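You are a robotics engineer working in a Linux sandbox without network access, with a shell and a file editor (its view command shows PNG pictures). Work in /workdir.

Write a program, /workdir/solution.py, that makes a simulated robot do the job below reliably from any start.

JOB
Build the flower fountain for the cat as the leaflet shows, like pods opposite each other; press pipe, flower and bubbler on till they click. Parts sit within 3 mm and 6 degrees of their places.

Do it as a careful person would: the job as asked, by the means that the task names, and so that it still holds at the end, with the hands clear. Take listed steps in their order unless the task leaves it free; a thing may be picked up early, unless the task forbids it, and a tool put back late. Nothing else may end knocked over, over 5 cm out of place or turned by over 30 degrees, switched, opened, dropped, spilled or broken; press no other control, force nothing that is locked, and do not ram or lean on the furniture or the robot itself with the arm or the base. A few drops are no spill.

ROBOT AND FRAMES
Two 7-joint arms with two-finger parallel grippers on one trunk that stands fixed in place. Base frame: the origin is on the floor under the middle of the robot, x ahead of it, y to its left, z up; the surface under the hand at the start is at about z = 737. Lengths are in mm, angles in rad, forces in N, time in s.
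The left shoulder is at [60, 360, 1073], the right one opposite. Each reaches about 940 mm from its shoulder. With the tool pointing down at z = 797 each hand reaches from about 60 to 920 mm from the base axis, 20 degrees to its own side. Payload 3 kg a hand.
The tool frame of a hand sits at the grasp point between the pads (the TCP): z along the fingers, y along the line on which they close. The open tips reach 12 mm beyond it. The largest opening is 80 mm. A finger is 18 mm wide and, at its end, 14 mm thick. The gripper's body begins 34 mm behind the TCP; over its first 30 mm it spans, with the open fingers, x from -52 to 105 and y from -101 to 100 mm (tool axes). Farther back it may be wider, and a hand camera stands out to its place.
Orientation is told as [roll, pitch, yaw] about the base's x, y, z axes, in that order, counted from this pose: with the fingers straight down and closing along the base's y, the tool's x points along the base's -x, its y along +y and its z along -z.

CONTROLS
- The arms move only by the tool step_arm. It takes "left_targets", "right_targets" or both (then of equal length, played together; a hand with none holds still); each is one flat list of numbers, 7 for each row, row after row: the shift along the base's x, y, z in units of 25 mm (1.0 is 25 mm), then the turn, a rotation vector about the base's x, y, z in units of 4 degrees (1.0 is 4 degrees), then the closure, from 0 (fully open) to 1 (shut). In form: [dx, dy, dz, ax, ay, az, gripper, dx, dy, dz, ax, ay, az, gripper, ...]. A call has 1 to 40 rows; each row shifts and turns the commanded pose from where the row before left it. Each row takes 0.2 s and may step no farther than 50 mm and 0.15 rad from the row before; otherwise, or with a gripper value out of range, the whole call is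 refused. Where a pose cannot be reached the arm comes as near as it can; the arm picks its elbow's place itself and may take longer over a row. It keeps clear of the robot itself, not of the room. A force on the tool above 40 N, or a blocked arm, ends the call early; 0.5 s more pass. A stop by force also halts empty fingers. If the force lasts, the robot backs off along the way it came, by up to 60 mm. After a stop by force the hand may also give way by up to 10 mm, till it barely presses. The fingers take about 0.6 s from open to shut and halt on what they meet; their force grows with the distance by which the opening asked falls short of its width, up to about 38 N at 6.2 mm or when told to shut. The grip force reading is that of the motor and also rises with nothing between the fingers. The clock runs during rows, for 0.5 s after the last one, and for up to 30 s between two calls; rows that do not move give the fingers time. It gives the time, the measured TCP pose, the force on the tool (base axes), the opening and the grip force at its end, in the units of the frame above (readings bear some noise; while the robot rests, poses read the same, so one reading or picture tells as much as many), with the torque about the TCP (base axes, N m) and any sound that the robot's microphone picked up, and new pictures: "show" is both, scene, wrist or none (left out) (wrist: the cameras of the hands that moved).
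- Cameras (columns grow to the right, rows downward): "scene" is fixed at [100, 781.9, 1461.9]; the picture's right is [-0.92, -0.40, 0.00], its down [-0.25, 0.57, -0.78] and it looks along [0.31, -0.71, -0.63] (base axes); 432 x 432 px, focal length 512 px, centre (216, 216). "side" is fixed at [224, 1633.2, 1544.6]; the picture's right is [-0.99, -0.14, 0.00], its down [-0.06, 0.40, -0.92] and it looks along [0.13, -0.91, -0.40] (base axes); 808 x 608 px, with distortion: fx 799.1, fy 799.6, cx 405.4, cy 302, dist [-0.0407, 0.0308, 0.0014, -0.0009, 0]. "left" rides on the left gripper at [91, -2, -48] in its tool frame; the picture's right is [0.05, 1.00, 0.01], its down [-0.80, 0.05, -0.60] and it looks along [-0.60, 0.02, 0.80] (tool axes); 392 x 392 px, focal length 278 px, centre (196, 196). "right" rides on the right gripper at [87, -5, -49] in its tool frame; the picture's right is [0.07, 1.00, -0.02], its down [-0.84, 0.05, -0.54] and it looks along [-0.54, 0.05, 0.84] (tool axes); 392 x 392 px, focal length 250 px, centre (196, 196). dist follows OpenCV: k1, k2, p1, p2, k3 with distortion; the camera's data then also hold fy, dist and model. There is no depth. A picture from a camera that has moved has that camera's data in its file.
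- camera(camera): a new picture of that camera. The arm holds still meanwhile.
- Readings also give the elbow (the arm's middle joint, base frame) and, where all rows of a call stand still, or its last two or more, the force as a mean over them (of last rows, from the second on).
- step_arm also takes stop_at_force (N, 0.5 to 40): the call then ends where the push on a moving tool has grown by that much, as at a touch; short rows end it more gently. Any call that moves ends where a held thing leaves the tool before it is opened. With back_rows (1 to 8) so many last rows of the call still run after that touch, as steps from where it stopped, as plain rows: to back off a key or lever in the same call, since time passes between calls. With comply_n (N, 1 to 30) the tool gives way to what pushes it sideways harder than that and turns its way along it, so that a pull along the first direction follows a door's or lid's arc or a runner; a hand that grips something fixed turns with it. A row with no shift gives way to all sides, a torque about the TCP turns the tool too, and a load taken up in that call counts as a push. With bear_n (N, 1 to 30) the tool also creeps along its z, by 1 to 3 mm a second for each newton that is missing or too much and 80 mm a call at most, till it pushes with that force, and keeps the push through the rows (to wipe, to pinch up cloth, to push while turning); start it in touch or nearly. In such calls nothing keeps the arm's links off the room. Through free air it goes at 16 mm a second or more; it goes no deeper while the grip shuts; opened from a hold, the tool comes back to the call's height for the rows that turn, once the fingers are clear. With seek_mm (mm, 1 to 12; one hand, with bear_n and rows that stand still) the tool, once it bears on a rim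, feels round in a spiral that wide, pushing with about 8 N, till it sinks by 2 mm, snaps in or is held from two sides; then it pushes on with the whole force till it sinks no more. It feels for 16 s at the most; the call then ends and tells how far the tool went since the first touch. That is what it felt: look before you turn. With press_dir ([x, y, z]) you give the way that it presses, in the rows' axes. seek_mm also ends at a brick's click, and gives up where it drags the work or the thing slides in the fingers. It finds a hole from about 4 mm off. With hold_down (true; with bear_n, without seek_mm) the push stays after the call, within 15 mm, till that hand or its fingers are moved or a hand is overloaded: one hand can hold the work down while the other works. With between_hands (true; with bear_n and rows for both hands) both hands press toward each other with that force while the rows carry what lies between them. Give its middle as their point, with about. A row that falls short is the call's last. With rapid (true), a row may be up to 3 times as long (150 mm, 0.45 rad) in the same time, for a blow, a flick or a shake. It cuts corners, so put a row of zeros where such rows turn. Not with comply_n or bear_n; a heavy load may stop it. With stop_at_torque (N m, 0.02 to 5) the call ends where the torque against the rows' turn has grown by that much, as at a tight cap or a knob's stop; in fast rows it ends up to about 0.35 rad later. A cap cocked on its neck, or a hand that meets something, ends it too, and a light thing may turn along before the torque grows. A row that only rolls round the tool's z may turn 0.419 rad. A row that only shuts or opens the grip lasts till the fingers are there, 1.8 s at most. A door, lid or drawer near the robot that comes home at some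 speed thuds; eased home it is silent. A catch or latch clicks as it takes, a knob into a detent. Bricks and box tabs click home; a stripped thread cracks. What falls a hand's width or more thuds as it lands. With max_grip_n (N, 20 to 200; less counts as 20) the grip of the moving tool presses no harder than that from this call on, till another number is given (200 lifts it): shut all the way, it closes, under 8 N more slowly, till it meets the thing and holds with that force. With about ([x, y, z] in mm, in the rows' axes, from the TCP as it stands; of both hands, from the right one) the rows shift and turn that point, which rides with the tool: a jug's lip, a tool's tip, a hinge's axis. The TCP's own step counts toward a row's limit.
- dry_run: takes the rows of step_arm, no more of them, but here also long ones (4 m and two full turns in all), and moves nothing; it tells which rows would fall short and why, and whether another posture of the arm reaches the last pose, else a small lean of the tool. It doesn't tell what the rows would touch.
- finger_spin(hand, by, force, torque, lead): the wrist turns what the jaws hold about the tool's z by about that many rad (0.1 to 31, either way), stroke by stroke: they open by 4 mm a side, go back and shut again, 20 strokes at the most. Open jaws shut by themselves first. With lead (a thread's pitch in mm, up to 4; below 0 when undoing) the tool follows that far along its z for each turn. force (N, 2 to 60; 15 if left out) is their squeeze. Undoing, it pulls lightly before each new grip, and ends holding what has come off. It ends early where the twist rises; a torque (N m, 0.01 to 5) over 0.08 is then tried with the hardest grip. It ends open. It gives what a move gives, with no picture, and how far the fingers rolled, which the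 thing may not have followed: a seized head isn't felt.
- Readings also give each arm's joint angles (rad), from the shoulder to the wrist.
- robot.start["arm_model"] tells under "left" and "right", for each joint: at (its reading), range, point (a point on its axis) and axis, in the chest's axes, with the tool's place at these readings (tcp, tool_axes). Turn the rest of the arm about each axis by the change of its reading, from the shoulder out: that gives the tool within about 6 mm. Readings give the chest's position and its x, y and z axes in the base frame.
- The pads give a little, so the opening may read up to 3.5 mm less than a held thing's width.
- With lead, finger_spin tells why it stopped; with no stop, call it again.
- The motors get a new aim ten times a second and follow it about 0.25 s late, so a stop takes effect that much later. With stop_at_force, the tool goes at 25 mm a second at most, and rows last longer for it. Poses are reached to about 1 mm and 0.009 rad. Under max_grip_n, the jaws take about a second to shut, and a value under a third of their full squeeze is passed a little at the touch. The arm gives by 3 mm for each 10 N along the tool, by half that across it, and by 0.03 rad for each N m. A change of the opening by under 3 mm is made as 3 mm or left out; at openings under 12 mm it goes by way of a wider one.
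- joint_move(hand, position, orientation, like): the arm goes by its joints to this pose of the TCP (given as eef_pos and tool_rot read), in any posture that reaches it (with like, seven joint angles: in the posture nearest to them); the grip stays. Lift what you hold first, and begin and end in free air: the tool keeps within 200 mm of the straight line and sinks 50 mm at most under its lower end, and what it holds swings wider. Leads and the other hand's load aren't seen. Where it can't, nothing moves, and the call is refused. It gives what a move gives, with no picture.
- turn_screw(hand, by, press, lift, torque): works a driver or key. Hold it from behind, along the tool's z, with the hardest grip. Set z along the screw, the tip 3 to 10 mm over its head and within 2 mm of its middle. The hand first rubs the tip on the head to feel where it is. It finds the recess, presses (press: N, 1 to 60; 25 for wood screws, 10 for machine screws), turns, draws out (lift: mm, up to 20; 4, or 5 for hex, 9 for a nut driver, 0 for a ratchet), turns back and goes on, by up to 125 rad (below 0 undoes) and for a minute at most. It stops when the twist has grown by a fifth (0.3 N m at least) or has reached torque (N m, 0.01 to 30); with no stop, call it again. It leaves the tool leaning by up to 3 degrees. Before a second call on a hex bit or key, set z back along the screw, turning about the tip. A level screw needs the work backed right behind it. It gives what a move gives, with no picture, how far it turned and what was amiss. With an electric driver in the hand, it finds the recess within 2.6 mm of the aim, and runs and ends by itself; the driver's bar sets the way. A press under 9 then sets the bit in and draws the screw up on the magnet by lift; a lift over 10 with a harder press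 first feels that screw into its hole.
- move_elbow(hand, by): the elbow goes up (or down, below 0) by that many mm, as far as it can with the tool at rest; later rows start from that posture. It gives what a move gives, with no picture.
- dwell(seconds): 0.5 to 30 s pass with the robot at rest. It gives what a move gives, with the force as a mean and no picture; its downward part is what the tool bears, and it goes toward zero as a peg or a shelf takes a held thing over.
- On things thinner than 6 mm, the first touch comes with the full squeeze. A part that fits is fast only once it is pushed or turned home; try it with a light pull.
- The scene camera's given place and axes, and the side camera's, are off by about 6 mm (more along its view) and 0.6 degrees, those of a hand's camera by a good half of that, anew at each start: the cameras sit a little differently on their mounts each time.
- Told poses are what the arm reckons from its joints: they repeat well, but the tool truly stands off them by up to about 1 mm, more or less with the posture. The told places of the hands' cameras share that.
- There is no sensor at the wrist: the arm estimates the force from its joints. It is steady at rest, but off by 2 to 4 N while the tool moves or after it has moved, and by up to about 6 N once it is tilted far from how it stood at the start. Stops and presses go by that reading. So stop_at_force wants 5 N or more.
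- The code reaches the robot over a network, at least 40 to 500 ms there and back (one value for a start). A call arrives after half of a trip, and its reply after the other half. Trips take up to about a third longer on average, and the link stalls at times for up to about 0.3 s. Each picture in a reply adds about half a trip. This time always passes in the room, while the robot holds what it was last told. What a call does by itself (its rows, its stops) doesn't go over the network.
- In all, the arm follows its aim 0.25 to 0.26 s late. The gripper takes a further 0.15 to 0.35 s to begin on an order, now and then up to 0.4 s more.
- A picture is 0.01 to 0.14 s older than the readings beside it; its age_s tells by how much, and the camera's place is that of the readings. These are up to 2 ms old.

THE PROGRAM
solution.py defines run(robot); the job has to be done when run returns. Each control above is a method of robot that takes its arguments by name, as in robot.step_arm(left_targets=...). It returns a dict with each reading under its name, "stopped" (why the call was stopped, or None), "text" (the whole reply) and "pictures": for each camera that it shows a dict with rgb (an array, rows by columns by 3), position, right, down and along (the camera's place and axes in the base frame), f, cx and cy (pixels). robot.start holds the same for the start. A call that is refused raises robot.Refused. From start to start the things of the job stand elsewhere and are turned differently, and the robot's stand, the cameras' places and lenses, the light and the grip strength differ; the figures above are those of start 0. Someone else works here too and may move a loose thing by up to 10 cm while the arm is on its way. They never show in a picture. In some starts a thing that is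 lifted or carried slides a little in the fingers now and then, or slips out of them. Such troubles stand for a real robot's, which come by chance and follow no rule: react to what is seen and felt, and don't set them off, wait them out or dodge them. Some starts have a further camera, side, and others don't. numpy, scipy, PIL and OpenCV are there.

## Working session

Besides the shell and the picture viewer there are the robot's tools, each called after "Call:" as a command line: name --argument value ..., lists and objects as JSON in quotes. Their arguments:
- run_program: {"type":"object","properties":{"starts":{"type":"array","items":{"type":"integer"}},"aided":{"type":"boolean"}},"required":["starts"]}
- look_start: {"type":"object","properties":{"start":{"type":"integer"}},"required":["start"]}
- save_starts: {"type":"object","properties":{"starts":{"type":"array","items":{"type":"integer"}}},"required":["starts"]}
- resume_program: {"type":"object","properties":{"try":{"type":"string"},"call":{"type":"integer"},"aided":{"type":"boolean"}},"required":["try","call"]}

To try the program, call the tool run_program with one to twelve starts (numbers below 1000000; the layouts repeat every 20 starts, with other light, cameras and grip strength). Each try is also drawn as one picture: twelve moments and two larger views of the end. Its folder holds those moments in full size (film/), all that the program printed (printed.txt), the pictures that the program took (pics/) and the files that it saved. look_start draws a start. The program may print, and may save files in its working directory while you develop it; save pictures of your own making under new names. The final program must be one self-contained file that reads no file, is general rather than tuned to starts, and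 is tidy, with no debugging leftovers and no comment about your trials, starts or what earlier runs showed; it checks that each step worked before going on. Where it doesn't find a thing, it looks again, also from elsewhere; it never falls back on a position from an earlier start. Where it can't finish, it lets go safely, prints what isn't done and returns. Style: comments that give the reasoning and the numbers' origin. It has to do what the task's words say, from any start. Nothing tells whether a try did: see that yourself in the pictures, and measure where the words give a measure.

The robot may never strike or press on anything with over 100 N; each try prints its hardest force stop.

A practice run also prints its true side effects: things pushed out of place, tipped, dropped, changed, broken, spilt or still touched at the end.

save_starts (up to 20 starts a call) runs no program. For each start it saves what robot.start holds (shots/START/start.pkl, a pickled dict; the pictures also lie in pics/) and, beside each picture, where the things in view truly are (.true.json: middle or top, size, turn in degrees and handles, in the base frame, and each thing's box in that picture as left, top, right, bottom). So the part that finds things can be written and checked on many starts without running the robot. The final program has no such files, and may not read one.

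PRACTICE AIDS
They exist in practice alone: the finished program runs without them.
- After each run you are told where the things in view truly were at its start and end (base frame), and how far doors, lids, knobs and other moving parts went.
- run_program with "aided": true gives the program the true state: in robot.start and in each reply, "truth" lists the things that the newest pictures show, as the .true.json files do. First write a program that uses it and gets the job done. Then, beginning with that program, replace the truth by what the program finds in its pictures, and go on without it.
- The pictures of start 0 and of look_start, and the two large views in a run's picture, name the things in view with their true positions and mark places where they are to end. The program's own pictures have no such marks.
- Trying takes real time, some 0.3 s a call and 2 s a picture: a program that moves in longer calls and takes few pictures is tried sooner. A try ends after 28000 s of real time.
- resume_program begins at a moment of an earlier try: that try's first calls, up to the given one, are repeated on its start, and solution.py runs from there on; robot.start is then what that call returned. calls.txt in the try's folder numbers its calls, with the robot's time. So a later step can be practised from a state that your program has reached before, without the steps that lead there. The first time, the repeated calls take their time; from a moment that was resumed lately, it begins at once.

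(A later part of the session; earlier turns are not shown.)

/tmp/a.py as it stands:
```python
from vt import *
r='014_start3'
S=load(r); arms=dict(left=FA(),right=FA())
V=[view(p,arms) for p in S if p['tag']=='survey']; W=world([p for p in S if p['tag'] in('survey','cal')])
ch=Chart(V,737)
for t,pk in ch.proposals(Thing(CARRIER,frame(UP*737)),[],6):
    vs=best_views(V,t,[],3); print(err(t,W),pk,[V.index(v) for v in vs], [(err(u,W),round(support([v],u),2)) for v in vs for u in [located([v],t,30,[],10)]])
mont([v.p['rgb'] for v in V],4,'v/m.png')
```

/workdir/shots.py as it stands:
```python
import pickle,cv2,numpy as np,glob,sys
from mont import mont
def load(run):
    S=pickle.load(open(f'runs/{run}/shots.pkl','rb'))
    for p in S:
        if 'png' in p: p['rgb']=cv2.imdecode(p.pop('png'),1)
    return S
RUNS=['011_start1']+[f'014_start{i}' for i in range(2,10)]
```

```bash
cd /workdir && cat src/30_arm.py
```

```text
# ------------------------------------------------------- room for the hand
# A stance is (x, y, z, yaw, pitch) of the TCP. The fingers always close along a
# level line; a positive pitch lifts the camera's side of the hand.

FINGERS_DOWN = np.diag([-1.0, 1.0, -1.0, 1.0])
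FULL_OPENING = 80.0
CAMERA = np.array([89.0, 0.0, -51.0])       # about where a hand's camera is, in tool axes


def tool_pose(stance):
    return frame(stance[:3], stance[3], stance[4]) @ FINGERS_DOWN


def raised(stance, by):
    return np.add(stance, [0, 0, by, 0, 0])


def at_height(stance, z):
    return raised(stance, z - stance[2])


def stance_for(hold, pose):
    """The stance that gives a part this pose, when it has the pose `hold` in tool axes."""
    axes = pose @ np.linalg.inv(hold) @ FINGERS_DOWN
    stance = np.array([0, 0, 0, math.atan2(-axes[0, 1], axes[1, 1]), math.atan2(-axes[2, 0], axes[2, 2])])
    stance[:3] = pose[:3, 3] - moved(tool_pose(stance), hold[:3, 3])
    return stance


def stance_to_see(point, yaw, pitch, distance, inward):
    """Puts the camera that far from the point, which it sees at that angle from the tool's axis."""
    sight = CAMERA + distance * np.array([-math.sin(inward), 0, math.cos(inward)])
    return np.array([*(point - moved(tool_pose([0, 0, 0, yaw, pitch]), sight)), yaw, pitch])


def box_skin(xs, ys, zs, spacing):
    """Points all over the surface of a box."""
    axes = [np.linspace(a, b, math.ceil(abs(b - a) / spacing) + 1) for a, b in (xs, ys, zs)]
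    points = block(*axes)
    return points[((points == points.min(0)) | (points == points.max(0))).any(1)]


# The hand in tool axes, from the robot's data and a picture of it.
HAND_SKIN = np.vstack([
    box_skin((-18, 18), (-102, 102), (-42, -34), 4),        # palm
    box_skin((-23, 23), (-104, 104), (-100, -42), 7),
    box_skin((-53, -23), (-19, 19), (-86, -43), 6),         # box on its back
    box_skin((70, 118), (-22, 22), (-86, -36), 6),          # camera, with the bracket's play
    box_skin((29, 70), (-8, 8), (-100, -72), 6),            # camera stalk
    box_skin((-48, 48), (-92, 92), (-165, -100), 14),       # flange and its grip
    box_skin((-70, 70), (-70, 70), (-290, -165), 20)])      # wrist


def finger_boxes(opening):
    """Each finger: its tip, and its shank, which stands farther out."""
    half = opening / 2
    return [box for side in (-1, 1) for box in (
        ((-9, 9), (side * half, side * (half + 14.5)), (-8, 12)),
        ((-10, 10), (side * (half + 5), side * (half + 21)), (-20, -8)),
        ((-11, 11), (side * (half + 10), side * (half + 27)), (-34, -20)))]


@functools.cache
def hand_skin(opening):
    return np.vstack([HAND_SKIN] + [box_skin(*box, 4) for box in finger_boxes(opening)])


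def part_skin(kind):
    """Points on a part's outline and underside, close enough that the pipe can't slip between."""
    return np.vstack([kind.corners * [s, s, 1]
                      for s in np.linspace(0, 1, math.ceil(kind.radius / 10) + 1)])


class Relief:
    """Height map of the table and of what stands on it.

    All things count as solid down to the table, so where the hand is clear, the
    way straight up from there is clear too.
    """
    CELL = 1.5
    ORIGIN = np.array([0.0, -1000.0])
    SHAPE = (1334, 900)         # y, x: more than both arms reach

    def __init__(self, things, table):
        self.grown = {}
        self.heights = np.full(self.SHAPE, table, np.float32)
        solids = [piece for thing in things for piece in self.pieces(thing)]
        for solid in sorted(solids, key=lambda s: s[:, 2].max()):
            cells = np.round((solid[:, :2] - self.ORIGIN) / self.CELL).astype(np.int32)
            cv2.fillConvexPoly(self.heights, cv2.convexHull(cells), float(solid[:, 2].max()))

    @staticmethod
    def pieces(thing):
        if thing.kind is not LEAFLET:
            return thing.solids
        # The slope as stairs, set 8 mm outward for the doubt about its place.
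        return [moved(thing.pose, block((z * 186 / 265 - 12, 205), (-220, 220), (z,)))
                for z in range(5, 275, 5)]

    def lift_needed(self, points, margin):
        """How far the points must rise to keep that margin all round; negative if they do."""
        if margin not in self.grown:
            size = 2 * round(margin / self.CELL) + 1
            disc = cv2.getStructuringElement(cv2.MORPH_ELLIPSE, (size, size))
            self.grown[margin] = cv2.dilate(self.heights, disc)
        cells = np.round((points[:, :2] - self.ORIGIN) / self.CELL).astype(int)
        columns, rows = np.clip(cells, 0, np.array(self.SHAPE[::-1]) - 1).T
        return float((self.grown[margin][rows, columns] - points[:, 2]).max())

    def crowding(self, points):
        """A cost for standing there: 0 with room all round, infinite where it would touch."""
        for margin, over, cost in ((9, 3, 0.0), (6, 2.5, 0.5), (3, 2, 2.0), (1.5, 1, 5.0)):
            if self.lift_needed(points, margin) < -over:
                return cost
        return math.inf


# -------------------------------------------------------------------- arms

class Link:
    """The robot, with its latest readings."""

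    def __init__(self, robot):
        self.robot = robot
        self.readings = robot.start
        self.clicks = 0

    def call(self, control, **arguments):
        try:
            reply = getattr(self.robot, control)(**arguments)
        except self.robot.Refused as refusal:
            raise Setback(f"{control} was refused: {refusal}") from refusal
        if "left_eef_pos" in reply:
            self.readings = reply
        self.clicks += len(re.findall(r"^heard:.*(?:snap|click)", reply["text"], re.MULTILINE))
        return reply


class Arm:
    ROW_MM, ROW_RAD, MOST_ROWS = 25.0, 4 * DEG, 40      # step_arm's units and limit
    # Link lengths, from the points of arm_model: shoulder to elbow, elbow to
    # wrist, and the wrist's offsets along and across the tool's axis.
    UPPER, FORE, WRIST_BACK, WRIST_ASIDE = 326.6, 392.8, 207.0, 88.0
    FORE_KINK = 0.212           # the forearm's roll axis dips this far under its line

    def __init__(self, link, name):
        self.link, self.name = link, name
        self.side = 1 if name == "left" else -1
        start = link.robot.start
        model = start["arm_model"][name]
        self.shoulder = np.add(start["chest position"], model["point"][0])
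        self.twist_range = sorted(self.side * limit for limit in model["range"][6])
        self.opening = FULL_OPENING     # as last told
        self.mount_error = np.eye(4)    # of its camera, found by calibration
        self.held = None                # a Thing, with its pose in tool axes
        self.held_width = 0.0

    def reading(self, name):
        return self.link.readings[f"{self.name}_{name}"]

    @property
    def pose(self):
        pose = frame(self.reading("eef_pos"))
        pose[:3, :3] = Rotation.from_euler("xyz", self.reading("tool_rot")).as_matrix()
        return pose @ FINGERS_DOWN

    @property
    def stance(self):
        _, pitch, yaw = self.reading("tool_rot")
        return np.array([*self.reading("eef_pos"), yaw, pitch])

    @property
    def width(self):
        return self.reading("width")

    def skin(self):
        """Points on the hand and on what it holds, in tool axes."""
        if self.held is None:
            return hand_skin(round(max(self.width, self.opening)))
        return np.vstack([hand_skin(round(self.width)), moved(self.held.pose, part_skin(self.held.kind))])

    def bearing(self, point):
        return math.atan2(point[1] - self.shoulder[1], point[0] - self.shoulder[0])

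    def polar(self, stance):
        """Bearing and distance from the shoulder, height, twist within the wrist's range, pitch."""
        bearing, middle = self.bearing(stance), np.mean(self.twist_range)
        return np.array([bearing, math.dist(stance[:2], self.shoulder[:2]), stance[2],
                         middle + wrapped(stance[3] - bearing - middle), stance[4]])

    def at_radius(self, stance, radius):
        return np.array([*(self.shoulder + radius * heading(self.bearing(stance)))[:2], *stance[2:]])

    def path(self, start, end, step_mm, step_rad):
        """Stances from start to end on an arc round the shoulder, which stays in reach."""
        a, b = self.polar(start), self.polar(end)
        change = b - a
        length = np.linalg.norm(change[:3] * [max(a[1], b[1]), 1, 1])
        angle = math.hypot(change[0] + change[3], change[4])
        count = max(1, math.ceil(length / step_mm), math.ceil(angle / step_rad))
        return [np.array([*(self.shoulder + radius * heading(bearing))[:2], z, bearing + twist, pitch])
                for bearing, radius, z, twist, pitch in np.linspace(a, b, count + 1)[1:]]

    def strain(self, stance):
        """A cost for nearness to the joints' limits with the elbow up; infinite out of reach."""
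        pose = tool_pose(stance)
        fingers, outward = pose[:3, 2], heading(self.bearing(stance))
        across = unit(outward - fingers * (outward @ fingers))
        offset = across
        for _ in range(3):      # the wrist's offset follows the forearm, and the forearm the wrist
            wrist = pose[:3, 3] - self.WRIST_BACK * fingers - self.WRIST_ASIDE * offset - self.shoulder
            span = np.linalg.norm(wrist)
            cosine = (self.FORE ** 2 + span ** 2 - self.UPPER ** 2) / (2 * self.FORE * span)
            slope = math.asin(wrist[2] / span) - math.acos(np.clip(cosine, -1, 1)) - self.FORE_KINK
            forearm = math.cos(slope) * unit(wrist * [1, 1, 0]) + math.sin(slope) * UP
            bend = forearm @ across
            offset = unit(forearm - fingers * (forearm @ fingers) + across * max(0, 0.5 - bend))
        middle = np.mean(self.twist_range)
        twist = self.polar(stance)[3] + math.asin(np.clip(np.cross(across, offset) @ fingers, -1, 1))
        spare = [(self.UPPER + self.FORE - 6 - span) / 45,      # stretched
                 (span - 222) / 40,                             # folded: the elbow stops at 213 mm
                 (bend + 0.35) / 0.6,                           # wrist straight, then bent backward
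                 (np.ptp(self.twist_range) / 2 - 0.08 - abs(twist - middle)) / 0.4]
        if min(spare) < 0:
            return math.inf
        return 3 * sum(max(0.0, 1 - s) ** 2 for s in spare)

    def rows(self, stances):
        rows, last = [], self.pose
        for pose in map(tool_pose, stances):
            turn = Rotation.from_matrix(pose[:3, :3] @ last[:3, :3].T).as_rotvec()
            rows.append([*(pose[:3, 3] - last[:3, 3]) / self.ROW_MM, *turn / self.ROW_RAD])
            last = pose
        return rows

    def targets(self, rows):
        closure = float(np.clip(1 - self.opening / FULL_OPENING, 0, 1))
        return {f"{self.name}_targets": [float(v) for row in rows for v in (*row, closure)]}

    def step(self, rows, **options):
        reply = self.link.call("step_arm", **self.targets(rows), **options)
        if self.held and ("left the tool" in str(reply["stopped"]) or self.width < self.held_width / 2):
            kind, self.held = self.held.kind, None
            raise Setback(f"the {kind.name} slipped out of the fingers", upset=kind)
        return reply

    def stay(self, rows=2, **options):
        return self.step([[0] * 6] * rows, **options)

    def reaches(self, stops):
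        """Whether the robot says that it can go through these stances from where it is."""
        stances = [self.stance]
        for stop in stops:
            stances += self.path(stances[-1], stop, 200, 0.7)
        reply = self.link.call("dry_run", **self.targets(self.rows(stances[1:])[:self.MOST_ROWS]))
        return "fall short" not in reply["text"]

    def go(self, stops, step_mm=45.0):
        """Moves through free air, resting for a row at each stop so that no corner is cut."""
        stances = [self.stance]
        for stop in stops:
            stances += self.path(stances[-1], stop, step_mm, 0.14) + [stop]
        stances = stances[1:-1]
        for first in range(0, len(stances), self.MOST_ROWS):
            leg = stances[first:first + self.MOST_ROWS]
            reply = self.step(self.rows(leg))
            if reply["stopped"] or math.dist(self.stance[:3], leg[-1][:3]) > 6:
                raise Setback(f"the {self.name} arm fell short: {reply['stopped'] or 'out of reach'}")

    def settle(self, stance, point=np.zeros(3)):
        """Nudges the hand till a point that rides with it is where the stance puts it."""
        goal = moved(tool_pose(stance), point)
        for _ in range(4):
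            miss = goal - moved(self.pose, point)
            if np.linalg.norm(miss[:2]) < 0.35:     # about the least step that the joints take
                return
            self.step([[*miss / self.ROW_MM, 0, 0, 0]])

    def feel_down(self, height):
        """Lowers the TCP slowly to that height; tells whether it touched something first."""
        drop = self.stance[2] - height
        count = int(np.clip(math.ceil(drop / 3), 1, self.MOST_ROWS))
        row = [0, 0, -drop / count / self.ROW_MM, 0, 0, 0]
        return bool(self.step([row] * count, stop_at_force=7)["stopped"])   # the reading errs by 4 N

    def press(self, force, **options):
        self.stay(4, bear_n=force, press_dir=[0, 0, -1], **options)

    def shut(self, force):
        self.opening = 0.0
        self.stay(2, max_grip_n=force)

    def let_go(self, opening):
        if self.reading("contact_force")[2] > 6:    # or the arm would spring down as the fingers open
            self.press(2)
        self.held, self.opening = None, opening
        self.stay(1)

    def view(self):
        return View(self.link.call("camera", camera=self.name)["pictures"][self.name], self)
```

```bash
cd /workdir && cat src/40_bench.py
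```

```text
# --------------------------------------------------- what is on the table

class Bench:
    """What is known of the table and the things on it."""
    # The least mistakable colours first: what has been found is ruled out for the rest.
    SEARCH_ORDER = [FOAM, COLLAR, FLOWER, CHARCOAL, PUMP, BUBBLER, RESIN, PIPE]

    def __init__(self):
        self.table = 737.0      # nominal, till the cameras have measured it
        self.fountain = []      # the basin, then the parts that are built in
        self.loose = []
        self.scenery = []       # the leaflet
        self.upset = set()      # kinds of which a part may have fallen over, or into a bowl
        self.mirages = []       # finds that a close look did not bear out
        self.extent = None      # hull of the things as first laid out: surely table

    def things(self, but=None):
        return [thing for thing in self.fountain + self.loose + self.scenery if thing is not but]

    def relief(self, but=None):
        return Relief(self.things(but), self.table)

    def built(self, *kinds):
        return [thing for thing in self.fountain if thing.kind in kinds]

    @property
    def steps_left(self):
        return STEPS[max(0, len(self.fountain) - 1):]

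    @property
    def guide(self):
        """The part that centres the next one, if that goes on the fountain's axis."""
        return self.built(BASIN, PIPE, FLOWER)[-1]

    def seat(self, turn=0.0):
        """The next part as it is to sit. The pods alternate round the carrier, so like faces like."""
        kind, basin = self.steps_left[0], self.fountain[0]
        if kind is FOAM:
            place = moved(basin.pose, FOAM_BAY * heading(math.pi * len(self.built(FOAM))))
        elif kind in (CHARCOAL, RESIN):
            place = moved(self.built(CARRIER)[0].pose, CUPS[len(self.built(CHARCOAL, RESIN))])
        else:
            place = self.guide.foot
        return Thing(kind, frame((*place[:2], self.table + kind.seat), basin.yaw + turn))

    def seat_turns(self):
        """The turns at which the next part looks as in the leaflet; the basin has two fronts."""
        count = self.steps_left[0].symmetry or 24
        return turns(count * (1 + count % 2))

    def free_spots(self, kind):
        """Bare places on the table with room for such a part, the handiest for both arms first."""
        relief, footprint = self.relief(), part_skin(kind) * [1, 1, 0]
        spots = [spot for spot in block(range(330, 800, 30), range(-510, 511, 30), (self.table,))
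                 if cv2.pointPolygonTest(self.extent, tuple(spot[:2]), True) > 15
                 and relief.lift_needed(footprint + spot, 24) < 1]
        return sorted(spots, key=lambda spot: math.dist(spot[:2], (480, 0))
                      + 150 * (relief.lift_needed(footprint + spot, 45) > 1))

    def shift_fountain(self, bowl):
        """Moves the whole fountain to where its top bowl is seen."""
        motion = bowl.pose @ np.linalg.inv(self.built(*BOWLS)[-1].pose)
        for thing in self.fountain:
            thing.pose = motion @ thing.pose

    def sight_fountain(self, view):
        """Measures the fountain in a close picture: it stands loose and creeps as parts go in."""
        bowl, guide = self.built(*BOWLS)[-1], self.guide
        seen = located([view], bowl, 12, self.things(bowl))
        if support([view], seen, self.things(bowl)) < 0.55:
            raise Setback("the fountain is not where it was")
        self.shift_fountain(seen)
        if guide is not bowl:
            seen = fitted([view], guide, (2, 2, 0, 0, 0, 0), self.things(guide))
            if math.dist(seen.foot[:2], bowl.foot[:2]) < 2.5:       # the fits leave no more play
                guide.pose = seen.pose

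    def find_bowl(self, chart, kind, heights, yaw=0.0):
        best, best_support = None, 0.5
        for height in heights:
            for proposal, _ in chart.proposals(Thing(kind, frame(UP * (self.table + height), yaw)), (), 6):
                for view in best_views(chart.views, proposal, count=2):
                    others = [part.shifted(proposal.foot - bowl.foot) for bowl in self.built(kind)
                              for part in self.fountain if part.kind not in BOWLS]
                    seen = located([view], proposal, 20, others, doubt_z=10)
                    if kind in self.upset:      # it may lie askew on another part
                        seen = fitted([view], seen, (5, 5, 5, 0.2, 0.2, 0.2), reaches=(9, 6, 4, 2.5, 1.5))
                    if support([view], seen, others) > best_support:
                        best, best_support = seen, support([view], seen, others)
                    if best_support > 0.85:
                        return best
        return best

    def find_bowls(self, views):
        chart = Chart(views, self.table)
        top = (self.built(*BOWLS) or [Thing(BASIN, frame())])[-1]
        seen = self.find_bowl(chart, top.kind, [top.kind.seat], top.yaw)
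        if seen is None:
            raise Setback(f"the {top.kind.name} is not to be seen")
        self.fountain = self.fountain or [top]
        seen = seen.shifted(UP * (self.table + top.kind.seat - seen.foot[2]))
        self.shift_fountain(located(best_views(views, seen), seen, 8))
        # A part that fell may have landed in its seat.
        bowls = [self.find_bowl(chart, kind, [0, kind.seat] if kind in self.upset else [0])
                 for kind in self.steps_left if kind in BOWLS]
        self.loose = [bowl for bowl in bowls if bowl]
        self.scenery = [Chart(views, self.table, self.fountain + self.loose).leaflet(self.fountain[0])]

    def proposals(self, chart, kind):
        """Likely poses of a small part, each with how well its colour stands out there."""
        known = [thing for thing in self.loose if thing.kind not in BOWLS]
        if kind not in self.upset:
            floor = self.table + PIPE_PLATE * (kind is PIPE)
            yield from chart.proposals(resting(kind, UP * floor), known, 5)
            return
        if kind is self.steps_left[0]:
            yield self.seat(), 0.5
        floors = [(chart, self.table)]
        for bowl in self.built(*BOWLS)[-1:] + [thing for thing in self.loose if thing.kind in BOWLS]:
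            above = [part for part in self.fountain
                     if part.kind not in BOWLS and part.middle[2] > bowl.foot[2]]
            floors.append((Chart(best_views(chart.views, bowl), self.table, above, bowl), bowl.foot[2] + 10))
        for chart, floor in floors:
            shapes = [resting(kind, UP * floor, *fall) for fall in ((0, 0), *kind.falls[:1])]
            if kind is PIPE:        # so long that its direction matters even for its colour
                shapes += [shapes[1].turned(angle / 2) for angle in turns(8)[1:]]
            found = [proposal for shape in shapes for proposal in chart.proposals(shape, known, 3)]
            yield from sorted(found, key=lambda proposal: -proposal[1])[:6]

    def find_small_parts(self, views):
        large = self.things()
        chart = Chart(views, self.table, large)
        wanted = [kind for kind in self.steps_left if kind not in BOWLS]
        for kind in sorted(wanted, key=lambda k: (k in self.upset, self.SEARCH_ORDER.index(k))):
            best, best_score = None, 0.8
            for proposal, peak in self.proposals(chart, kind):
                nearest = best_views(views, proposal, large, 2)
                if nearest and not any(mirage.kind is kind and math.dist(mirage.middle, proposal.middle) < 15
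                                       for mirage in self.mirages):
                    seen = located(nearest, proposal, 8, large, 6 * (kind is PIPE or kind in self.upset))
                    if support(nearest, seen, large) + peak > best_score:
                        best, best_score = seen, support(nearest, seen, large) + peak
            if best:
                self.loose.append(best)
        if self.extent is None:
            self.extent = cv2.convexHull(np.float32([thing.foot[:2] for thing in self.things()]))
```

```bash
cd /workdir && head -c 29000 src/50_job.py
```

```text
# ---------------------------------------------------------------- planning

WIDE, NARROW = 14, 7        # how much wider than a part the fingers open to take it, and to let go


@dataclass(eq=False)
class Plan:
    cost: float
    arm: Arm
    part: Thing
    hold: np.ndarray        # the part's pose in tool axes
    width: float
    turn: float = None      # of the part in its seat; None if it is only to be set down elsewhere


def grips(part, makeshift):
    """Ways to take a part, as (cost, stance, width). Makeshift ones will do to move it, no more."""
    kind, axis = part.kind, part.pose[:3, 2]
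    if part.tilt < 20 * DEG:
        point = moved(part.pose, UP * (kind.tip_height + 8))
        tips, pitches = point[2] - 8, kind.leans
        yaws = turns(24 if makeshift and kind.keyed else kind.grip_sides, part.yaw)
    elif makeshift:         # across its axis, so that a pitch of the hand stands it up
        point = moved(part.pose, UP * max(kind.height / 2, kind.tip_height + 3))
        tips, pitches = max(point[2] - 14, part.corners[:, 2].min() + 2.5), range(-60, 61, 15)
        yaws = turns(12 if part.tilt > 160 * DEG else 2, math.atan2(axis[1], axis[0]))
    else:
        return
    for yaw in yaws:
        width = np.ptp(part.corners @ heading(yaw + TURN / 4)) if kind.keyed else kind.grip_width
        askew = abs(wrapped(yaw - part.yaw, TURN / 4)) * (kind.keyed and part.tilt < 20 * DEG)
        for pitch in np.radians(pitches):
            # A fingertip ends 12 mm beyond the TCP and is 18 mm wide; its lowest corner counts.
            z = tips + 12 * math.cos(pitch) + 9 * abs(math.sin(pitch))
            x, y, _ = point + 3 * math.sin(pitch) * heading(yaw)
            lean = abs(wrapped(pitch - math.atan2(axis @ heading(yaw), axis[2])))
            yield 4 * max(lean, abs(pitch)) + 8 * askew, np.array([x, y, z, yaw, pitch]), width


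def plans(bench, arms, part, makeshift=False):
    """All ways to bring the part into its seat, or with makeshift only to pick it up."""
    relief, known = bench.relief(part), {}

    def cost(arm, stance, opening):
        key = (arm.name, round(opening), *np.round(tool_pose(stance) * [50, 50, 50, 1]).ravel())
        if key not in known:
            known[key] = max(arm.strain(stance), arm.strain(at_height(stance, bench.table + 190)))
            if known[key] < math.inf:
                known[key] += relief.crowding(moved(tool_pose(stance), hand_skin(round(opening))))
        return known[key]

    seats = [] if makeshift else [(turn, bench.seat(turn).pose) for turn in bench.seat_turns()]
    found = []
    for grip_cost, pick, width in grips(part, makeshift):
        hold = np.linalg.inv(tool_pose(pick)) @ part.pose
        for arm in arms:
            twist = arm.polar(pick)[3]
            pick_cost = grip_cost + cost(arm, pick, width + WIDE) + 0.05 * abs(twist)
            if makeshift:
                found.append(Plan(pick_cost, arm, part, hold, width))
            for turn, pose in seats if pick_cost < math.inf else ():
                place = stance_for(hold, pose)
                place_cost = cost(arm, place, width + NARROW) + 0.1 * abs(arm.polar(place)[3] - twist)
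                found.append(Plan(pick_cost + place_cost, arm, part, hold, width, turn))
    return [plan for plan in found if plan.cost < math.inf]


def ways_to_set_down(bench, arm):
    """Stances that put the held part on the table, upright if the grip allows; the best first."""
    held, relief, skin = arm.held, bench.relief(), hand_skin(round(arm.width) + WIDE)
    axis = (FINGERS_DOWN @ held.pose)[:3, 2]
    tilts = {side * tilt * DEG for tilt, _ in ((0, 0), *held.kind.falls) for side in (-1, 1)}
    ways = []
    for rank, spot in enumerate(bench.free_spots(held.kind)[:60]):
        for tilt, yaw in itertools.product(tilts, turns(12)):
            stance = np.array([0, 0, 0, yaw, wrapped(tilt - math.atan2(axis[0], axis[2]))])
            if abs(stance[4]) < 75 * DEG:
                part = Thing(held.kind, tool_pose(stance) @ held.pose)
                stance[:3] = spot - [*part.middle[:2], part.corners[:, 2].min()]
                cost = max(arm.strain(stance), arm.strain(raised(stance, 120)))
                if cost < math.inf:
                    cost += relief.crowding(moved(tool_pose(stance), skin))
                    ways.append((cost + 0.1 * rank + 10 * abs(tilt), stance))
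    return [stance for cost, stance in sorted(ways, key=lambda way: way[0]) if cost < math.inf]


def route(bench, arm, end):
    """Stops that take the hand over all things to the end, within the arm's reach all the way."""
    start, relief, skin = arm.stance, bench.relief(), arm.skin()
    # Someone may have moved a thing unseen: a load stays above all low parts,
    # and an empty hand on a long way above the pipe too.
    if arm.held:
        floor = bench.table + 50 + start[2] - moved(arm.pose, skin)[:, 2].min()
    else:
        floor = bench.table + (130 if math.dist(start[:2], end[:2]) > 100 else 0)
    # Far out or close in the wrist can't twist freely; it does so at an easier distance.
    for radius in (None, 560, 620, 480, 400):
        corners = [start, *(arm.at_radius(s, radius) for s in (start, end) if radius), end]
        legs = [arm.path(a, b, 12, 0.12) for a, b in zip(corners, corners[1:])]
        way = [start] + sum(legs, [])
        needs = [s[2] + relief.lift_needed(moved(tool_pose(s), skin), 15) + 12 for s in way]
        # It climbs only where it must, so that what slips doesn't fall far.
        level = max(start[2], floor, needs[0])
        stops, strains = [at_height(start, level)], []
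        for before, here, need in zip(way, way[1:], needs[1:]):
            if need > level + 2:
                stops += [at_height(before, level), at_height(before, max(needs))]
                level = max(needs)
            strains.append(arm.strain(at_height(here, level)))
            if any(here is leg[-1] for leg in legs):
                stops.append(at_height(here, level))
        if max(strains[2:], default=0) < math.inf and arm.reaches(stops + [end]):
            return stops + [end]
    return None


# ----------------------------------------------------------------- the job

class Builder:
    SURVEY_HEIGHT = 1060        # the fingertips clear the leaflet on any table
    # Two rounds of (x, y to the hand's own side, yaw to that side, pitch), each covering the table.
    SURVEYS = [[(480, 430, 0, 0.55), (480, 130, 0, 0.55), (600, 130, 0, 0.1), (600, 430, 0, 0.1)],
               [(420, 560, 0.3, 0.3), (380, 150, -0.4, 0.2), (630, 160, -0.4, 0.4), (640, 520, 0, 0.4)]]
    TRIES = 6                   # for one step

    def __init__(self, robot):
        self.link = Link(robot)
        self.arms = [Arm(self.link, name) for name in ("left", "right")]
        self.bench = Bench()
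        self.calibrated = False
        self.surveys = 0
        self.tried = []         # plans for the present step

    # -- moving about

    def travel(self, arm, *ends):
        """Goes to the first of these stances that the arm can get to."""
        for end in ends:
            stops = route(self.bench, arm, end)
            if stops:
                return arm.go(stops, 28 if arm.held else 45)
        raise Setback(f"the {arm.name} arm finds no way")

    def withdraw(self, arm):
        """Straight up, till the hand could open wide without touching anything."""
        skin = moved(arm.pose, np.vstack([hand_skin(FULL_OPENING), arm.skin()]))
        rise = self.bench.relief().lift_needed(skin, 15) + 25
        if rise > 0:
            arm.go([raised(arm.stance, rise)], 15)

    def park(self, arm):
        """High at its own end of the table, out of the other arm's way."""
        bearing = 0.6 * arm.side
        stance = np.array([*(arm.shoulder + 450 * heading(bearing))[:2], self.bench.table + 270, bearing, 0])
        if math.dist(stance[:3], arm.stance[:3]) > 10:
            self.travel(arm, stance)

    def make_room_for(self, arm):
        self.park(self.arms[arm is self.arms[0]])

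    def clear_stance(self, stance, relief, floor):
        """The stance, raised till the open hand has room and the TCP is that far over the table."""
        rise = relief.lift_needed(moved(tool_pose(stance), hand_skin(FULL_OPENING)), 15) + 15
        return raised(stance, max(0, rise, self.bench.table + floor - stance[2]))

    # -- looking

    def look(self, arm, point, distance, like, sight=UP):
        """A picture of the point from about that direction, with the hand turned about like that.

        From above, an error in height does not shift what is measured; and in a like
        posture the arm's own errors are the same as at the work, and cancel.
        """
        relief, options = self.bench.relief(), []
        for twist, pitch, aside in itertools.product(turns(12), {like[4], 0, 0.3, 0.55}, (0, 0.2)):
            stance = stance_to_see(point, like[3] + twist, pitch, distance, np.clip(pitch, 0.38, 0.62) + aside)
            clear = self.clear_stance(stance, relief, 70)
            askew = np.linalg.norm(unit(moved(tool_pose(clear), CAMERA) - point) - unit(sight))
            options.append((0.7 * abs(wrapped(twist)) + abs(pitch - like[4]) + 2 * askew + 4 * askew ** 2
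                            + 0.4 * arm.strain(clear) + (clear[2] - stance[2]) / 30, clear))
        options.sort(key=lambda option: option[0])
        arm.opening = FULL_OPENING
        self.travel(arm, *[stance for cost, stance in options[:8] if cost < math.inf])
        return arm.view()

    def survey(self):
        """Pictures of the whole table, from other places than the last time."""
        places = self.SURVEYS[self.surveys % len(self.SURVEYS)]
        self.surveys += 1
        rounds = {arm: [np.array([x, arm.side * y, self.SURVEY_HEIGHT, arm.side * yaw, pitch])
                        for x, y, yaw, pitch in places] for arm in self.arms}
        for arm in self.arms:
            self.withdraw(arm)
            if not self.bench.scenery:
                arm.go([at_height(arm.stance, self.SURVEY_HEIGHT)])
            arm.opening = FULL_OPENING
            self.travel(arm, rounds[arm][0])
        views = []
        for arm in self.arms:
            views.append(arm.view())
            for stance in rounds[arm][1:]:
                self.travel(arm, stance)
                views.append(arm.view())
        return views

    def calibration_stances(self, arm, bowl):
        """Twists tell the camera's place across the tool from the bowl's, and leans its place along it."""
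        relief, stances = self.bench.relief(), []
        for twist, pitch, distance in ((-1.5, 0, 180), (-1.5, 0.5, 210), (0, -0.2, 240), (0, 0.5, 210),
                                       (1.5, 0.5, 210), (1.5, 0, 180), (3, 0, 180), (3, 0.6, 210)):
            yaw = arm.bearing(bowl.foot) - arm.side * twist
            stances.append(self.clear_stance(stance_to_see(bowl.middle, yaw, pitch, distance, 0.5), relief, 130))
        return [stance for stance in stances if arm.strain(stance) < 2]

    def calibrate(self, survey):
        bench, tables = self.bench, []
        bowls = bench.fountain + bench.loose
        for bowl in bowls:
            bowl.pose[2, 3] = bench.table
        for arm in self.arms:
            self.make_room_for(arm)
            views = [view for view in survey if view.arm is arm]
            for stance in max((self.calibration_stances(arm, bowl) for bowl in bowls), key=len):
                stops = route(bench, arm, stance)
                if stops:
                    arm.go(stops)
                    views.append(arm.view())
            tables.append(calibrate(arm, views, bowls))
        bench.table, self.calibrated = float(np.mean(tables)), True

    def take_stock(self):
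        """Finds all things anew; if some are missing, with more pictures from elsewhere."""
        bench, views = self.bench, []
        for _ in self.SURVEYS:
            views += self.survey()
            if not self.calibrated:
                bench.find_bowls(views)
                self.calibrate(views)
            bench.find_bowls(views)
            bench.find_small_parts(views)
            if len(bench.loose) == len(bench.steps_left):
                break
        for part in bench.loose:
            if part.kind in bench.upset:
                self.examine(part)

    def examine(self, part):
        """Finds how a part lies that may have fallen, from three close pictures."""
        bench, others = self.bench, self.bench.things(part)
        arm = min(self.arms, key=lambda a: abs(math.dist(a.shoulder[:2], part.foot[:2]) - 500))
        self.make_room_for(arm)
        bearing = arm.bearing(part.middle)
        views = [self.look(arm, part.middle, max(180, 2.6 * part.kind.radius), [0, 0, 0, bearing + twist, 0],
                           UP - slant * heading(bearing + twist))
                 for twist, slant in ((0, 0), (-1.5, 0.6), (1.5, 0.6))]
        finds = []
        for fall in ((0, 0), *part.kind.falls):
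            guess = resting(part.kind, np.zeros(3), *fall)
            guess = located(views, guess.shifted(part.middle - guess.middle), 8, others, doubt_z=8)
            finds += [fitted(views, guess.turned(turn), (5, 5, 5, 0.2, 0.2, 0.2), others, reaches=(6, 4, 2.5, 1.5))
                      for turn in turns(2)]        # the two ends may look much alike
        seen = max(finds, key=lambda find: support(views, find, others))
        if support(views, seen, others) < 0.45:
            bench.mirages.append(part)
            raise Setback(f"what looked like the {part.kind.name} is something else")
        part.pose = seen.pose if seen.tilt > 4 * DEG else frame(seen.foot, seen.yaw)

    def check_hold(self, arm, view):
        """Sees whether the held part has slid in the fingers; a change must fit clearly better to count."""
        kind, others = arm.held.kind, self.bench.things()
        shape = kind
        if kind is FOAM:        # squashed by the grip
            shape = replace(kind, solids=[kind.corners * [1, (arm.width + 1) / kind.grip_width, 1]], marks=[])
        best = Thing(shape, arm.pose @ arm.held.pose)
        axes = frame(arm.stance[:3], arm.stance[3])
        slid = scanned([view], [best], np.outer(np.arange(-10, 2, 0.5), UP), others)
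        turning = 0.1 if kind.symmetry else 0
        # Unmoved but for the camera's error; slid down and turned; moved in every way that the pads allow.
        fits = [fitted([view], start, spread, others, axes, reaches)
                for start, spread, reaches in ((best, (0.1, 0.1, 0.1, 0, 0, 0), (2,)),
                                               (slid, (0.1, 0.1, 5, 0, 0, turning), (6, 4, 2.5, 1.5)),
                                               (slid, (3, 0.1, 5, 0, 0.1, turning), (9, 6, 4, 2.5, 1.5)))]
        merits = [support([view], fit, others) - 0.15 * rank for rank, fit in enumerate(fits)]
        if np.argmax(merits) > 0:
            arm.held = Thing(kind, np.linalg.inv(arm.pose) @ fits[np.argmax(merits)].pose)

    # -- handling

    def pick_up(self, plan):
        """Tells whether the part was taken; if it is not quite where the plan has it, it is left."""
        bench, arm, part, kind = self.bench, plan.arm, plan.part, plan.part.kind
        others, planned = bench.things(part), stance_for(plan.hold, part.pose)
        above = self.look(arm, part.middle, max(140, 2.3 * kind.radius, 1.8 * kind.height), planned)
        if part.tilt > 0.05:    # a search at all turns could swap its ends
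            seen = fitted([above], part, (5, 5, 0, 0, 0, 0.2), others)
        else:
            seen = located([above], part, 12, others)
        if support([above], seen, others) < 0.5:
            raise Setback(f"the {kind.name} is not where it was")
        part.pose = seen.pose
        stance = stance_for(plan.hold, part.pose)
        if math.dist(stance[:3], planned[:3]) > 4 or abs(wrapped(stance[3] - planned[3])) > 6 * DEG:
            return False

        arm.opening = plan.width + WIDE
        self.travel(arm, at_height(stance, part.corners[:, 2].max() + 26))
        near = arm.view()
        seen = fitted([above, near], part, (2, 2, 2, 0, 0, 0.05 * (kind.symmetry > 0)), others,
                      reaches=(8, 4, 2.5, 1.5))
        if support([near], seen, others) < 0.4:
            raise Setback(f"the {kind.name} is not where it was")
        part.pose = seen.pose
        stance = stance_for(plan.hold, part.pose)
        arm.settle(at_height(stance, arm.stance[2]))
        if arm.feel_down(stance[2]) and arm.stance[2] > stance[2] + 3:
            raise Setback(f"the fingers met something on their way to the {kind.name}")

        arm.shut(20 if kind is FOAM else 200)
        # The pads give by up to 3.5 mm and foam by 10; a makeshift grip turns the part to a flat side.
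        least = 6 if plan.turn is None else plan.width - (12 if kind is FOAM else 5)
        if not least < arm.width < plan.width + 2:
            arm.let_go(plan.width + WIDE)
            raise Setback(f"the grip missed the {kind.name}", upset=kind)
        hold = plan.hold.copy()     # the fingers centre the part between them, but not along their pads
        hold[[0, 2], 3] = moved(np.linalg.inv(arm.pose), part.foot)[[0, 2]]
        arm.held, arm.held_width = Thing(kind, hold), arm.width
        bench.loose.remove(part)
        arm.go([raised(arm.stance, 25)], 10)
        return True

    def set_down(self, arm):
        """Puts the held part on the table, if possible where it can be taken straight to its seat."""
        bench, kind = self.bench, arm.held.kind
        self.withdraw(arm)
        ways = ways_to_set_down(bench, arm)
        handy = (way for way in ways[:150:5] if plans(bench, self.arms, Thing(kind, tool_pose(way) @ arm.held.pose)))
        self.travel(arm, *[raised(way, 50) for way in [*itertools.islice(handy, 1), *ways[:8]]])
        height = arm.stance[2] - 50
        if not arm.feel_down(height - 10) or arm.stance[2] > height + 12:
            raise Setback(f"the table is not free for the {kind.name}")
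        part = Thing(kind, arm.pose @ arm.held.pose)
        part = part.shifted(UP * (bench.table - part.corners[:, 2].min()))
        bench.loose.append(part if part.tilt > 4 * DEG else Thing(kind, frame(part.foot, part.yaw)))
        arm.let_go(arm.width + WIDE + 8 * (kind is FOAM))
        self.withdraw(arm)

    def insert(self, arm, seat):
        """Feels the held part into its seat, presses it home if it clicks, and lets go."""
        bench, kind = self.bench, seat.kind

        def gap():
            return (arm.pose @ arm.held.pose)[2, 3] - seat.foot[2]

        # Above all that is built, the camera has a free view of the part and of the fountain.
        top = max(thing.corners[:, 2].max() for thing in bench.fountain)
        self.travel(arm, raised(stance_for(arm.held.pose, seat.pose), top + 16 - seat.foot[2]))
        view, bowl = arm.view(), bench.built(*BOWLS)[-1]
        self.check_hold(arm, view)
        if kind not in BOWLS:       # those fill the picture
            others = bench.things(bowl) + [Thing(kind, arm.pose @ arm.held.pose)]
            if support([view], fitted([view], bowl, (2, 2, 0, 0, 0, 0.02), others), others) < 0.45:
                raise Setback("the fountain is not where it was")
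        home, lead = stance_for(arm.held.pose, seat.pose), kind.entry - kind.seat + 7
        arm.go([at_height(home, arm.stance[2])], 10)
        if arm.feel_down(home[2] + lead):
            raise Setback(f"the {kind.name} met something above its seat")
        arm.settle(at_height(home, arm.stance[2]), arm.held.foot)

        clicks = self.link.clicks
        arm.feel_down(home[2] - 8)
        for _ in range(2):          # the pipe has two ledges to catch on
            before = gap()
            if before > 2.5 + 1.5 * kind.clicks and self.link.clicks == clicks:   # a click takes 1.5 mm
                arm.press(12, seek_mm=3)
                if gap() > before - 2:
                    break
                if gap() > 4:
                    arm.press(2)
                    arm.feel_down(home[2] - 8)
        if gap() > 8:               # less may be a slide in the fingers that went unseen
            raise Setback(f"the {kind.name} does not go in")
        for force in (20, 30, 30):  # push fits take up to about 25 N
            if kind.clicks and self.link.clicks == clicks:
                arm.press(force)
        if kind.clicks and self.link.clicks == clicks:
            raise Setback(f"the {kind.name} does not click")
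        arm.let_go(kind.grip_width + NARROW)
        bench.fountain.append(seat)
        self.withdraw(arm)

    def confirm(self, arm):
        """Looks from two sides whether the last part still sits in its seat now that it is let go."""
        bench, part = self.bench, self.bench.fountain[-1]
        try:
            views = [arm.view(), self.look(arm, part.middle, 190, arm.stance)]
            bench.sight_fountain(views[1])
            seen = located(views, part, 3, bench.things(part), doubt_z=6)
            if support(views, seen, bench.things(part)) < 0.45 or math.dist(seen.foot, part.foot) > 4:
                raise Setback(f"the {part.kind.name} does not sit right")
        except Setback as setback:
            bench.loose.append(bench.fountain.pop())
            setback.upset = part.kind
            raise

    # -- the steps

    def choose(self, parts):
        """The best plan for one of these parts, but rather not one that has been tried."""
        def merit(plan):
            return plan.cost + sum(2 * (plan.arm is old.arm) * (
                np.allclose(plan.hold[:3, :3], old.hold[:3, :3], atol=0.2) + 0.5) for old in self.tried)

        for makeshift in (False, True):
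            found = [plan for part in parts for plan in plans(self.bench, self.arms, part, makeshift)]
            if found:
                return min(found, key=merit)
        raise Setback(f"no hand can get at the {parts[0].kind.name}")

    def try_step(self):
        """Builds the next part in, or brings it nearer to that."""
        bench, kind = self.bench, self.bench.steps_left[0]
        parts = [thing for thing in bench.loose if thing.kind is kind]
        if not parts:
            raise Setback(f"no {kind.name} is to be seen", upset=kind)
        nearest = min(parts, key=lambda part: math.dist(part.foot, bench.seat().foot))
        if math.dist(nearest.foot, bench.seat().foot) < 3 and nearest.tilt < 6 * DEG and not kind.clicks:
            bench.loose.remove(nearest)
            bench.fountain.append(nearest)
            return
        if math.dist(nearest.foot[:2], bench.guide.foot[:2]) < BASIN.radius:     # it is in the way there
            parts = [nearest]
        plan = self.choose(parts)
        arm = plan.arm
        self.tried.append(plan)
        self.make_room_for(arm)
        if plan.turn is not None:
            point = bench.fountain[0].foot + UP * min(kind.entry, 110)
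            like = stance_for(plan.hold, bench.seat(plan.turn).pose)
            bench.sight_fountain(self.look(arm, point, 170 if kind.entry < 110 else 140, like))
        if not self.pick_up(plan):
            self.tried.pop()
        elif plan.turn is None:
            self.set_down(arm)
        else:
            self.insert(arm, bench.seat(plan.turn))
            if not kind.clicks:
                self.confirm(arm)

    def free_hands(self):
        for arm in self.arms:
            if arm.held:
                self.set_down(arm)

    def build(self):
        bench, tries, stale = self.bench, 0, True
        while bench.steps_left and tries < self.TRIES:
            left = len(bench.steps_left)
            try:
                if stale:
                    self.free_hands()
                    self.take_stock()
                stale = False
                self.try_step()
            except Setback as setback:
                print(f"Looking again: {setback}.")
                bench.upset.add(setback.upset)
                stale = True
            tries += 1
            if len(bench.steps_left) < left:
                tries, self.tried = 0, []

    def finish(self):
        """Leaves the hands empty and clear, and tells how far the job got."""
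        for arm in self.arms:
            try:
                if arm.held:        # lowered till it rests on something, it can't fall
                    arm.feel_down(self.bench.table)
                    arm.let_go(arm.width + WIDE)
                self.withdraw(arm)
                self.park(arm)
            except Setback as setback:
                print(f"The {arm.name} hand stays where it is: {setback}.")
        if self.bench.steps_left:
            print("Not built in:", ", ".join(kind.name for kind in self.bench.steps_left))
        else:
            print("The fountain is built.")


def run(robot):
    builder = Builder(robot)
    try:
        builder.build()
    finally:
        builder.finish()
```

```bash
cd /workdir && cat src/dev.py && cat build.py && cat vt.py && cat a.py && ls runs | tail -8
```

```text
# ======================= DEV ONLY
import pickle,builtins,sys,time,traceback
np.set_printoptions(precision=1,suppress=True,linewidth=200)
LOG=[];SHOTS=[];D=dict(b=None,truth=[],all={})
def log(*a): LOG.append('%6.1f '%(D['b'].link.readings['time_s'] if D['b'] else 0)+' '.join(map(str,a)))
def print(*a): log('PRINT',*a); builtins.print('%.0f'%D['b'].link.readings['time_s'],*[str(x)[:140] for x in a])
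NAMES={'fountain pump':PUMP,'pump foam block':FOAM,'riser pipe':PIPE,'filter carrier':CARRIER,'charcoal pod':CHARCOAL,'resin pod':RESIN,'drinking dish':DISH,'leaf collar':COLLAR,'flower spout':FLOWER,'spout bubbler':BUBBLER,'fountain basin':BASIN,'fountain leaflet':LEAFLET}
def terr(t,T=None):
    C=[w for w in (T or D['truth']) if w['name'] in NAMES and NAMES[w['name']].name==t.kind.name]
    if not C: return f'{t.kind.name} at {t.foot} yaw {t.yaw/DEG:.0f} tilt {t.tilt/DEG:.0f}'
    w=min(C,key=lambda w:math.dist(w['centre'],t.middle)); c=np.array(w['centre'])-2.4*heading(w['yaw']*DEG)*(t.kind is COLLAR)
    return f"{t.kind.name} err {t.middle-c} dyaw {wrapped(t.yaw-w['yaw']*DEG,TURN/(t.kind.symmetry or 9999))/DEG:.1f} tilt {t.tilt/DEG:.0f}/{w['tilt']}"
_call=Link.call
def call(self,control,**a):
    r=_call(self,control,**a)
    if control=='camera':
        D['truth']=r.get('truth',[]); arm=[x for x in D['b'].arms if x.name==a['camera']][0]; p=dict(r['pictures'][arm.name]); p['png']=cv2.imencode('.png',p.pop('rgb'))[1]
        tag=[f.name for f in traceback.extract_stack() if f.name in('survey','calibrate','examine','pick_up','insert','confirm','try_step','set_down')][-1]
        p.update(tag=tag,hand=arm.name,truth=D['truth'],tool=arm.pose,w=arm.width,t=self.readings['time_s'],n=len(D['b'].bench.fountain)-1,held=arm.held and (arm.held.kind.name,arm.held.pose),things=[(t.kind.name,t.pose.copy()) for t in D['b'].bench.things()],table=D['b'].bench.table)
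        SHOTS.append(p); log('  shot',len(SHOTS)-1,tag,arm.name,arm.stance[:3],arm.stance[3:]/DEG)
    elif control=='dry_run':
        if 'fall short' in r['text']: log('  DRY',r['text'][:200])
    else:
        ex=[l[:120] for l in r['text'].split('\n') if l and not l.startswith(('left','right','chest','time_s'))]
        opt={k:v for k,v in a.items() if 'targets' not in k and k!='press_dir'}
        if ex or opt:
            h='left' if 'left_targets' in a else 'right'; log('  ',h,opt,r[h+'_eef_pos'],'F',r[h+'_contact_force'],'w',r[h+'_width'],['touch' if 'as much as' in e else e for e in ex] or '')
    return r
Link.call=call
_support=support
def support(views,thing,others=()):
    s=_support(views,thing,others); f=sys._getframe(1).f_code.co_name
    if f in('sight_fountain','pick_up','insert','confirm','examine','check_hold'): log('    SUP',f,'%.2f'%s,terr(thing))
    return s
def wrap(cls,name,after=None,before=None):
    f=getattr(cls,name)
    def g(self,*a,**k):
        if before: before(self,*a)
        r=f(self,*a,**k)
        if after: after(self,r,*a)
        return r
    setattr(cls,name,g)
def stock(s,r):
    T=[t for p in [p for p in SHOTS if p['tag']=='survey'][-8:] for t in p['truth']]
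    log('STOCK table %.1f'%s.bench.table,[a.mount_error[:3,3] for a in s.arms])
    for t in s.bench.things()[:-1]: log('    ',terr(t,T))
wrap(Builder,'take_stock',stock)
wrap(Builder,'choose',lambda s,p,*a: log('PLAN',p.part.kind.name,p.arm.name,'cost %.1f'%p.cost,'RELAY' if p.turn is None else '',p.part.foot,stance_for(p.hold,p.part.pose)[3:]/DEG))
wrap(Builder,'insert',None,lambda s,arm,seat: log('  SEAT',seat.foot,'home z %.1f'%stance_for(arm.held.pose,seat.pose)[2]))
#EXTRA
def run(robot):
    t0=time.process_time(); b=D['b']=Builder(robot)
    try:
        try: b.build()
        finally: b.finish()
    except Exception: builtins.print(traceback.format_exc()[-900:]); log(traceback.format_exc())
    log('cpu',time.process_time()-t0)
    for p in SHOTS: p['mount']=[a.mount_error for a in b.arms if a.name==p['hand']][0]
    pickle.dump(SHOTS,open('shots.pkl','wb')); open('log.txt','w').write('\n'.join(LOG)+'\n')
"""python build.py [dev [extra.py]] -> solution.py"""
import sys,glob
s=''.join(open(f).read() for f in sorted(glob.glob('src/[0-9]0_*.py')))
if len(sys.argv)>1: s+=open('src/dev.py').read().replace('#EXTRA',open(sys.argv[2]).read() if len(sys.argv)>2 else '')
open('solution.py','w').write(s)
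"""offline harness: replays stored shots of dev runs"""
import time,sys,pickle,glob
exec(''.join(open(f).read() for f in sorted(glob.glob('src/[0-9]0_*.py'))))
from shots import load,RUNS
from mont import mont
np.set_printoptions(precision=1,suppress=True,linewidth=200)
NAMES={'fountain pump':PUMP,'pump foam block':FOAM,'riser pipe':PIPE,'filter carrier':CARRIER,'charcoal pod':CHARCOAL,'resin pod':RESIN,'drinking dish':DISH,'leaf collar':COLLAR,'flower spout':FLOWER,'spout bubbler':BUBBLER,'fountain basin':BASIN,'fountain leaflet':LEAFLET}
KINDS={k.name:k for k in NAMES.values()}
def terr(t,T):
    C=[w for w in T if w['name'] in NAMES and NAMES[w['name']].name==t.kind.name]
    if not C: return f'{t.kind.name} at {t.foot} yaw {t.yaw/DEG:.0f} tilt {t.tilt/DEG:.0f}'
    w=min(C,key=lambda w:math.dist(w['centre'],t.middle)); c=np.array(w['centre'])-2.4*heading(w['yaw']*DEG)*(t.kind is COLLAR)
    return f"{t.kind.name[:8]} err {t.middle-c} dyaw {wrapped(t.yaw-w['yaw']*DEG,TURN/(t.kind.symmetry or 9999))/DEG:.1f} tilt {t.tilt/DEG:.0f}/{w['tilt']}"
class FA: pass
def view(p):
    a=FA(); a.mount_error=p['mount']; a.width=p['w']; a.pose=p['tool']; a.name=p['hand']; a.held=p['held'] and Thing(KINDS[p['held'][0]],p['held'][1]); v=View(p,a); v.p=p; return v
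def bench(p):
    b=Bench(); T=[Thing(KINDS[k],q.copy()) for k,q in p['things']]; b.table=p['table']; b.fountain=T[:p['n']+1]; b.loose=T[p['n']+1:-1]; b.scenery=T[-1:]; return b
def draw(v,things,others=(),scale=1,crop=None):
    im=cv2.resize(v.p['rgb'],None,fx=scale,fy=scale,interpolation=cv2.INTER_CUBIC)
    for t in things:
        m=Match(v,t,[o for o in others if o is not t],1.5)
        for q,o,g in zip(v.pixels(moved(t.pose,m.points)),m.offsets,m.grades):
            cv2.circle(im,tuple(((q+.5)*scale-.5).round().astype(int)),1,(0,255,0) if g/(1+(o/1.3)**4)>.5 else (255,0,0),-1)
    if crop:
        c=(v.pixels(things[0].middle)+.5)*scale; im=cv2.getRectSubPix(im,(crop,crop),tuple(map(float,c.round())))
    return im
from vt import *
I=[]
for r in ['016_start2','016_start5','016_start8','016_start15']:
    S=load(r)
    for i,p in enumerate(S[:-1]):
        if p['tag']=='confirm' and S[i+1]['tag']=='confirm':
            b=bench(p); t=b.fountain[-1]
            if t.kind not in(FOAM,CHARCOAL): continue
            V=[view(p),view(S[i+1])]; b.sight_fountain(V[1]); u=located(V,t,3,b.things(t),6); print(r[-2:],i,'%.2f'%support(V,u,b.things(t)),terr(u,p['truth']))
            if abs(u.foot-t.foot).max()>2: I+=[draw(v,[u],b.things(t),2,300) for v in V]
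if I: mont(I[:12],4,'v/m.png')
014_start7
014_start8
014_start9
015_start8
016_start15
016_start2
016_start5
016_start8
```

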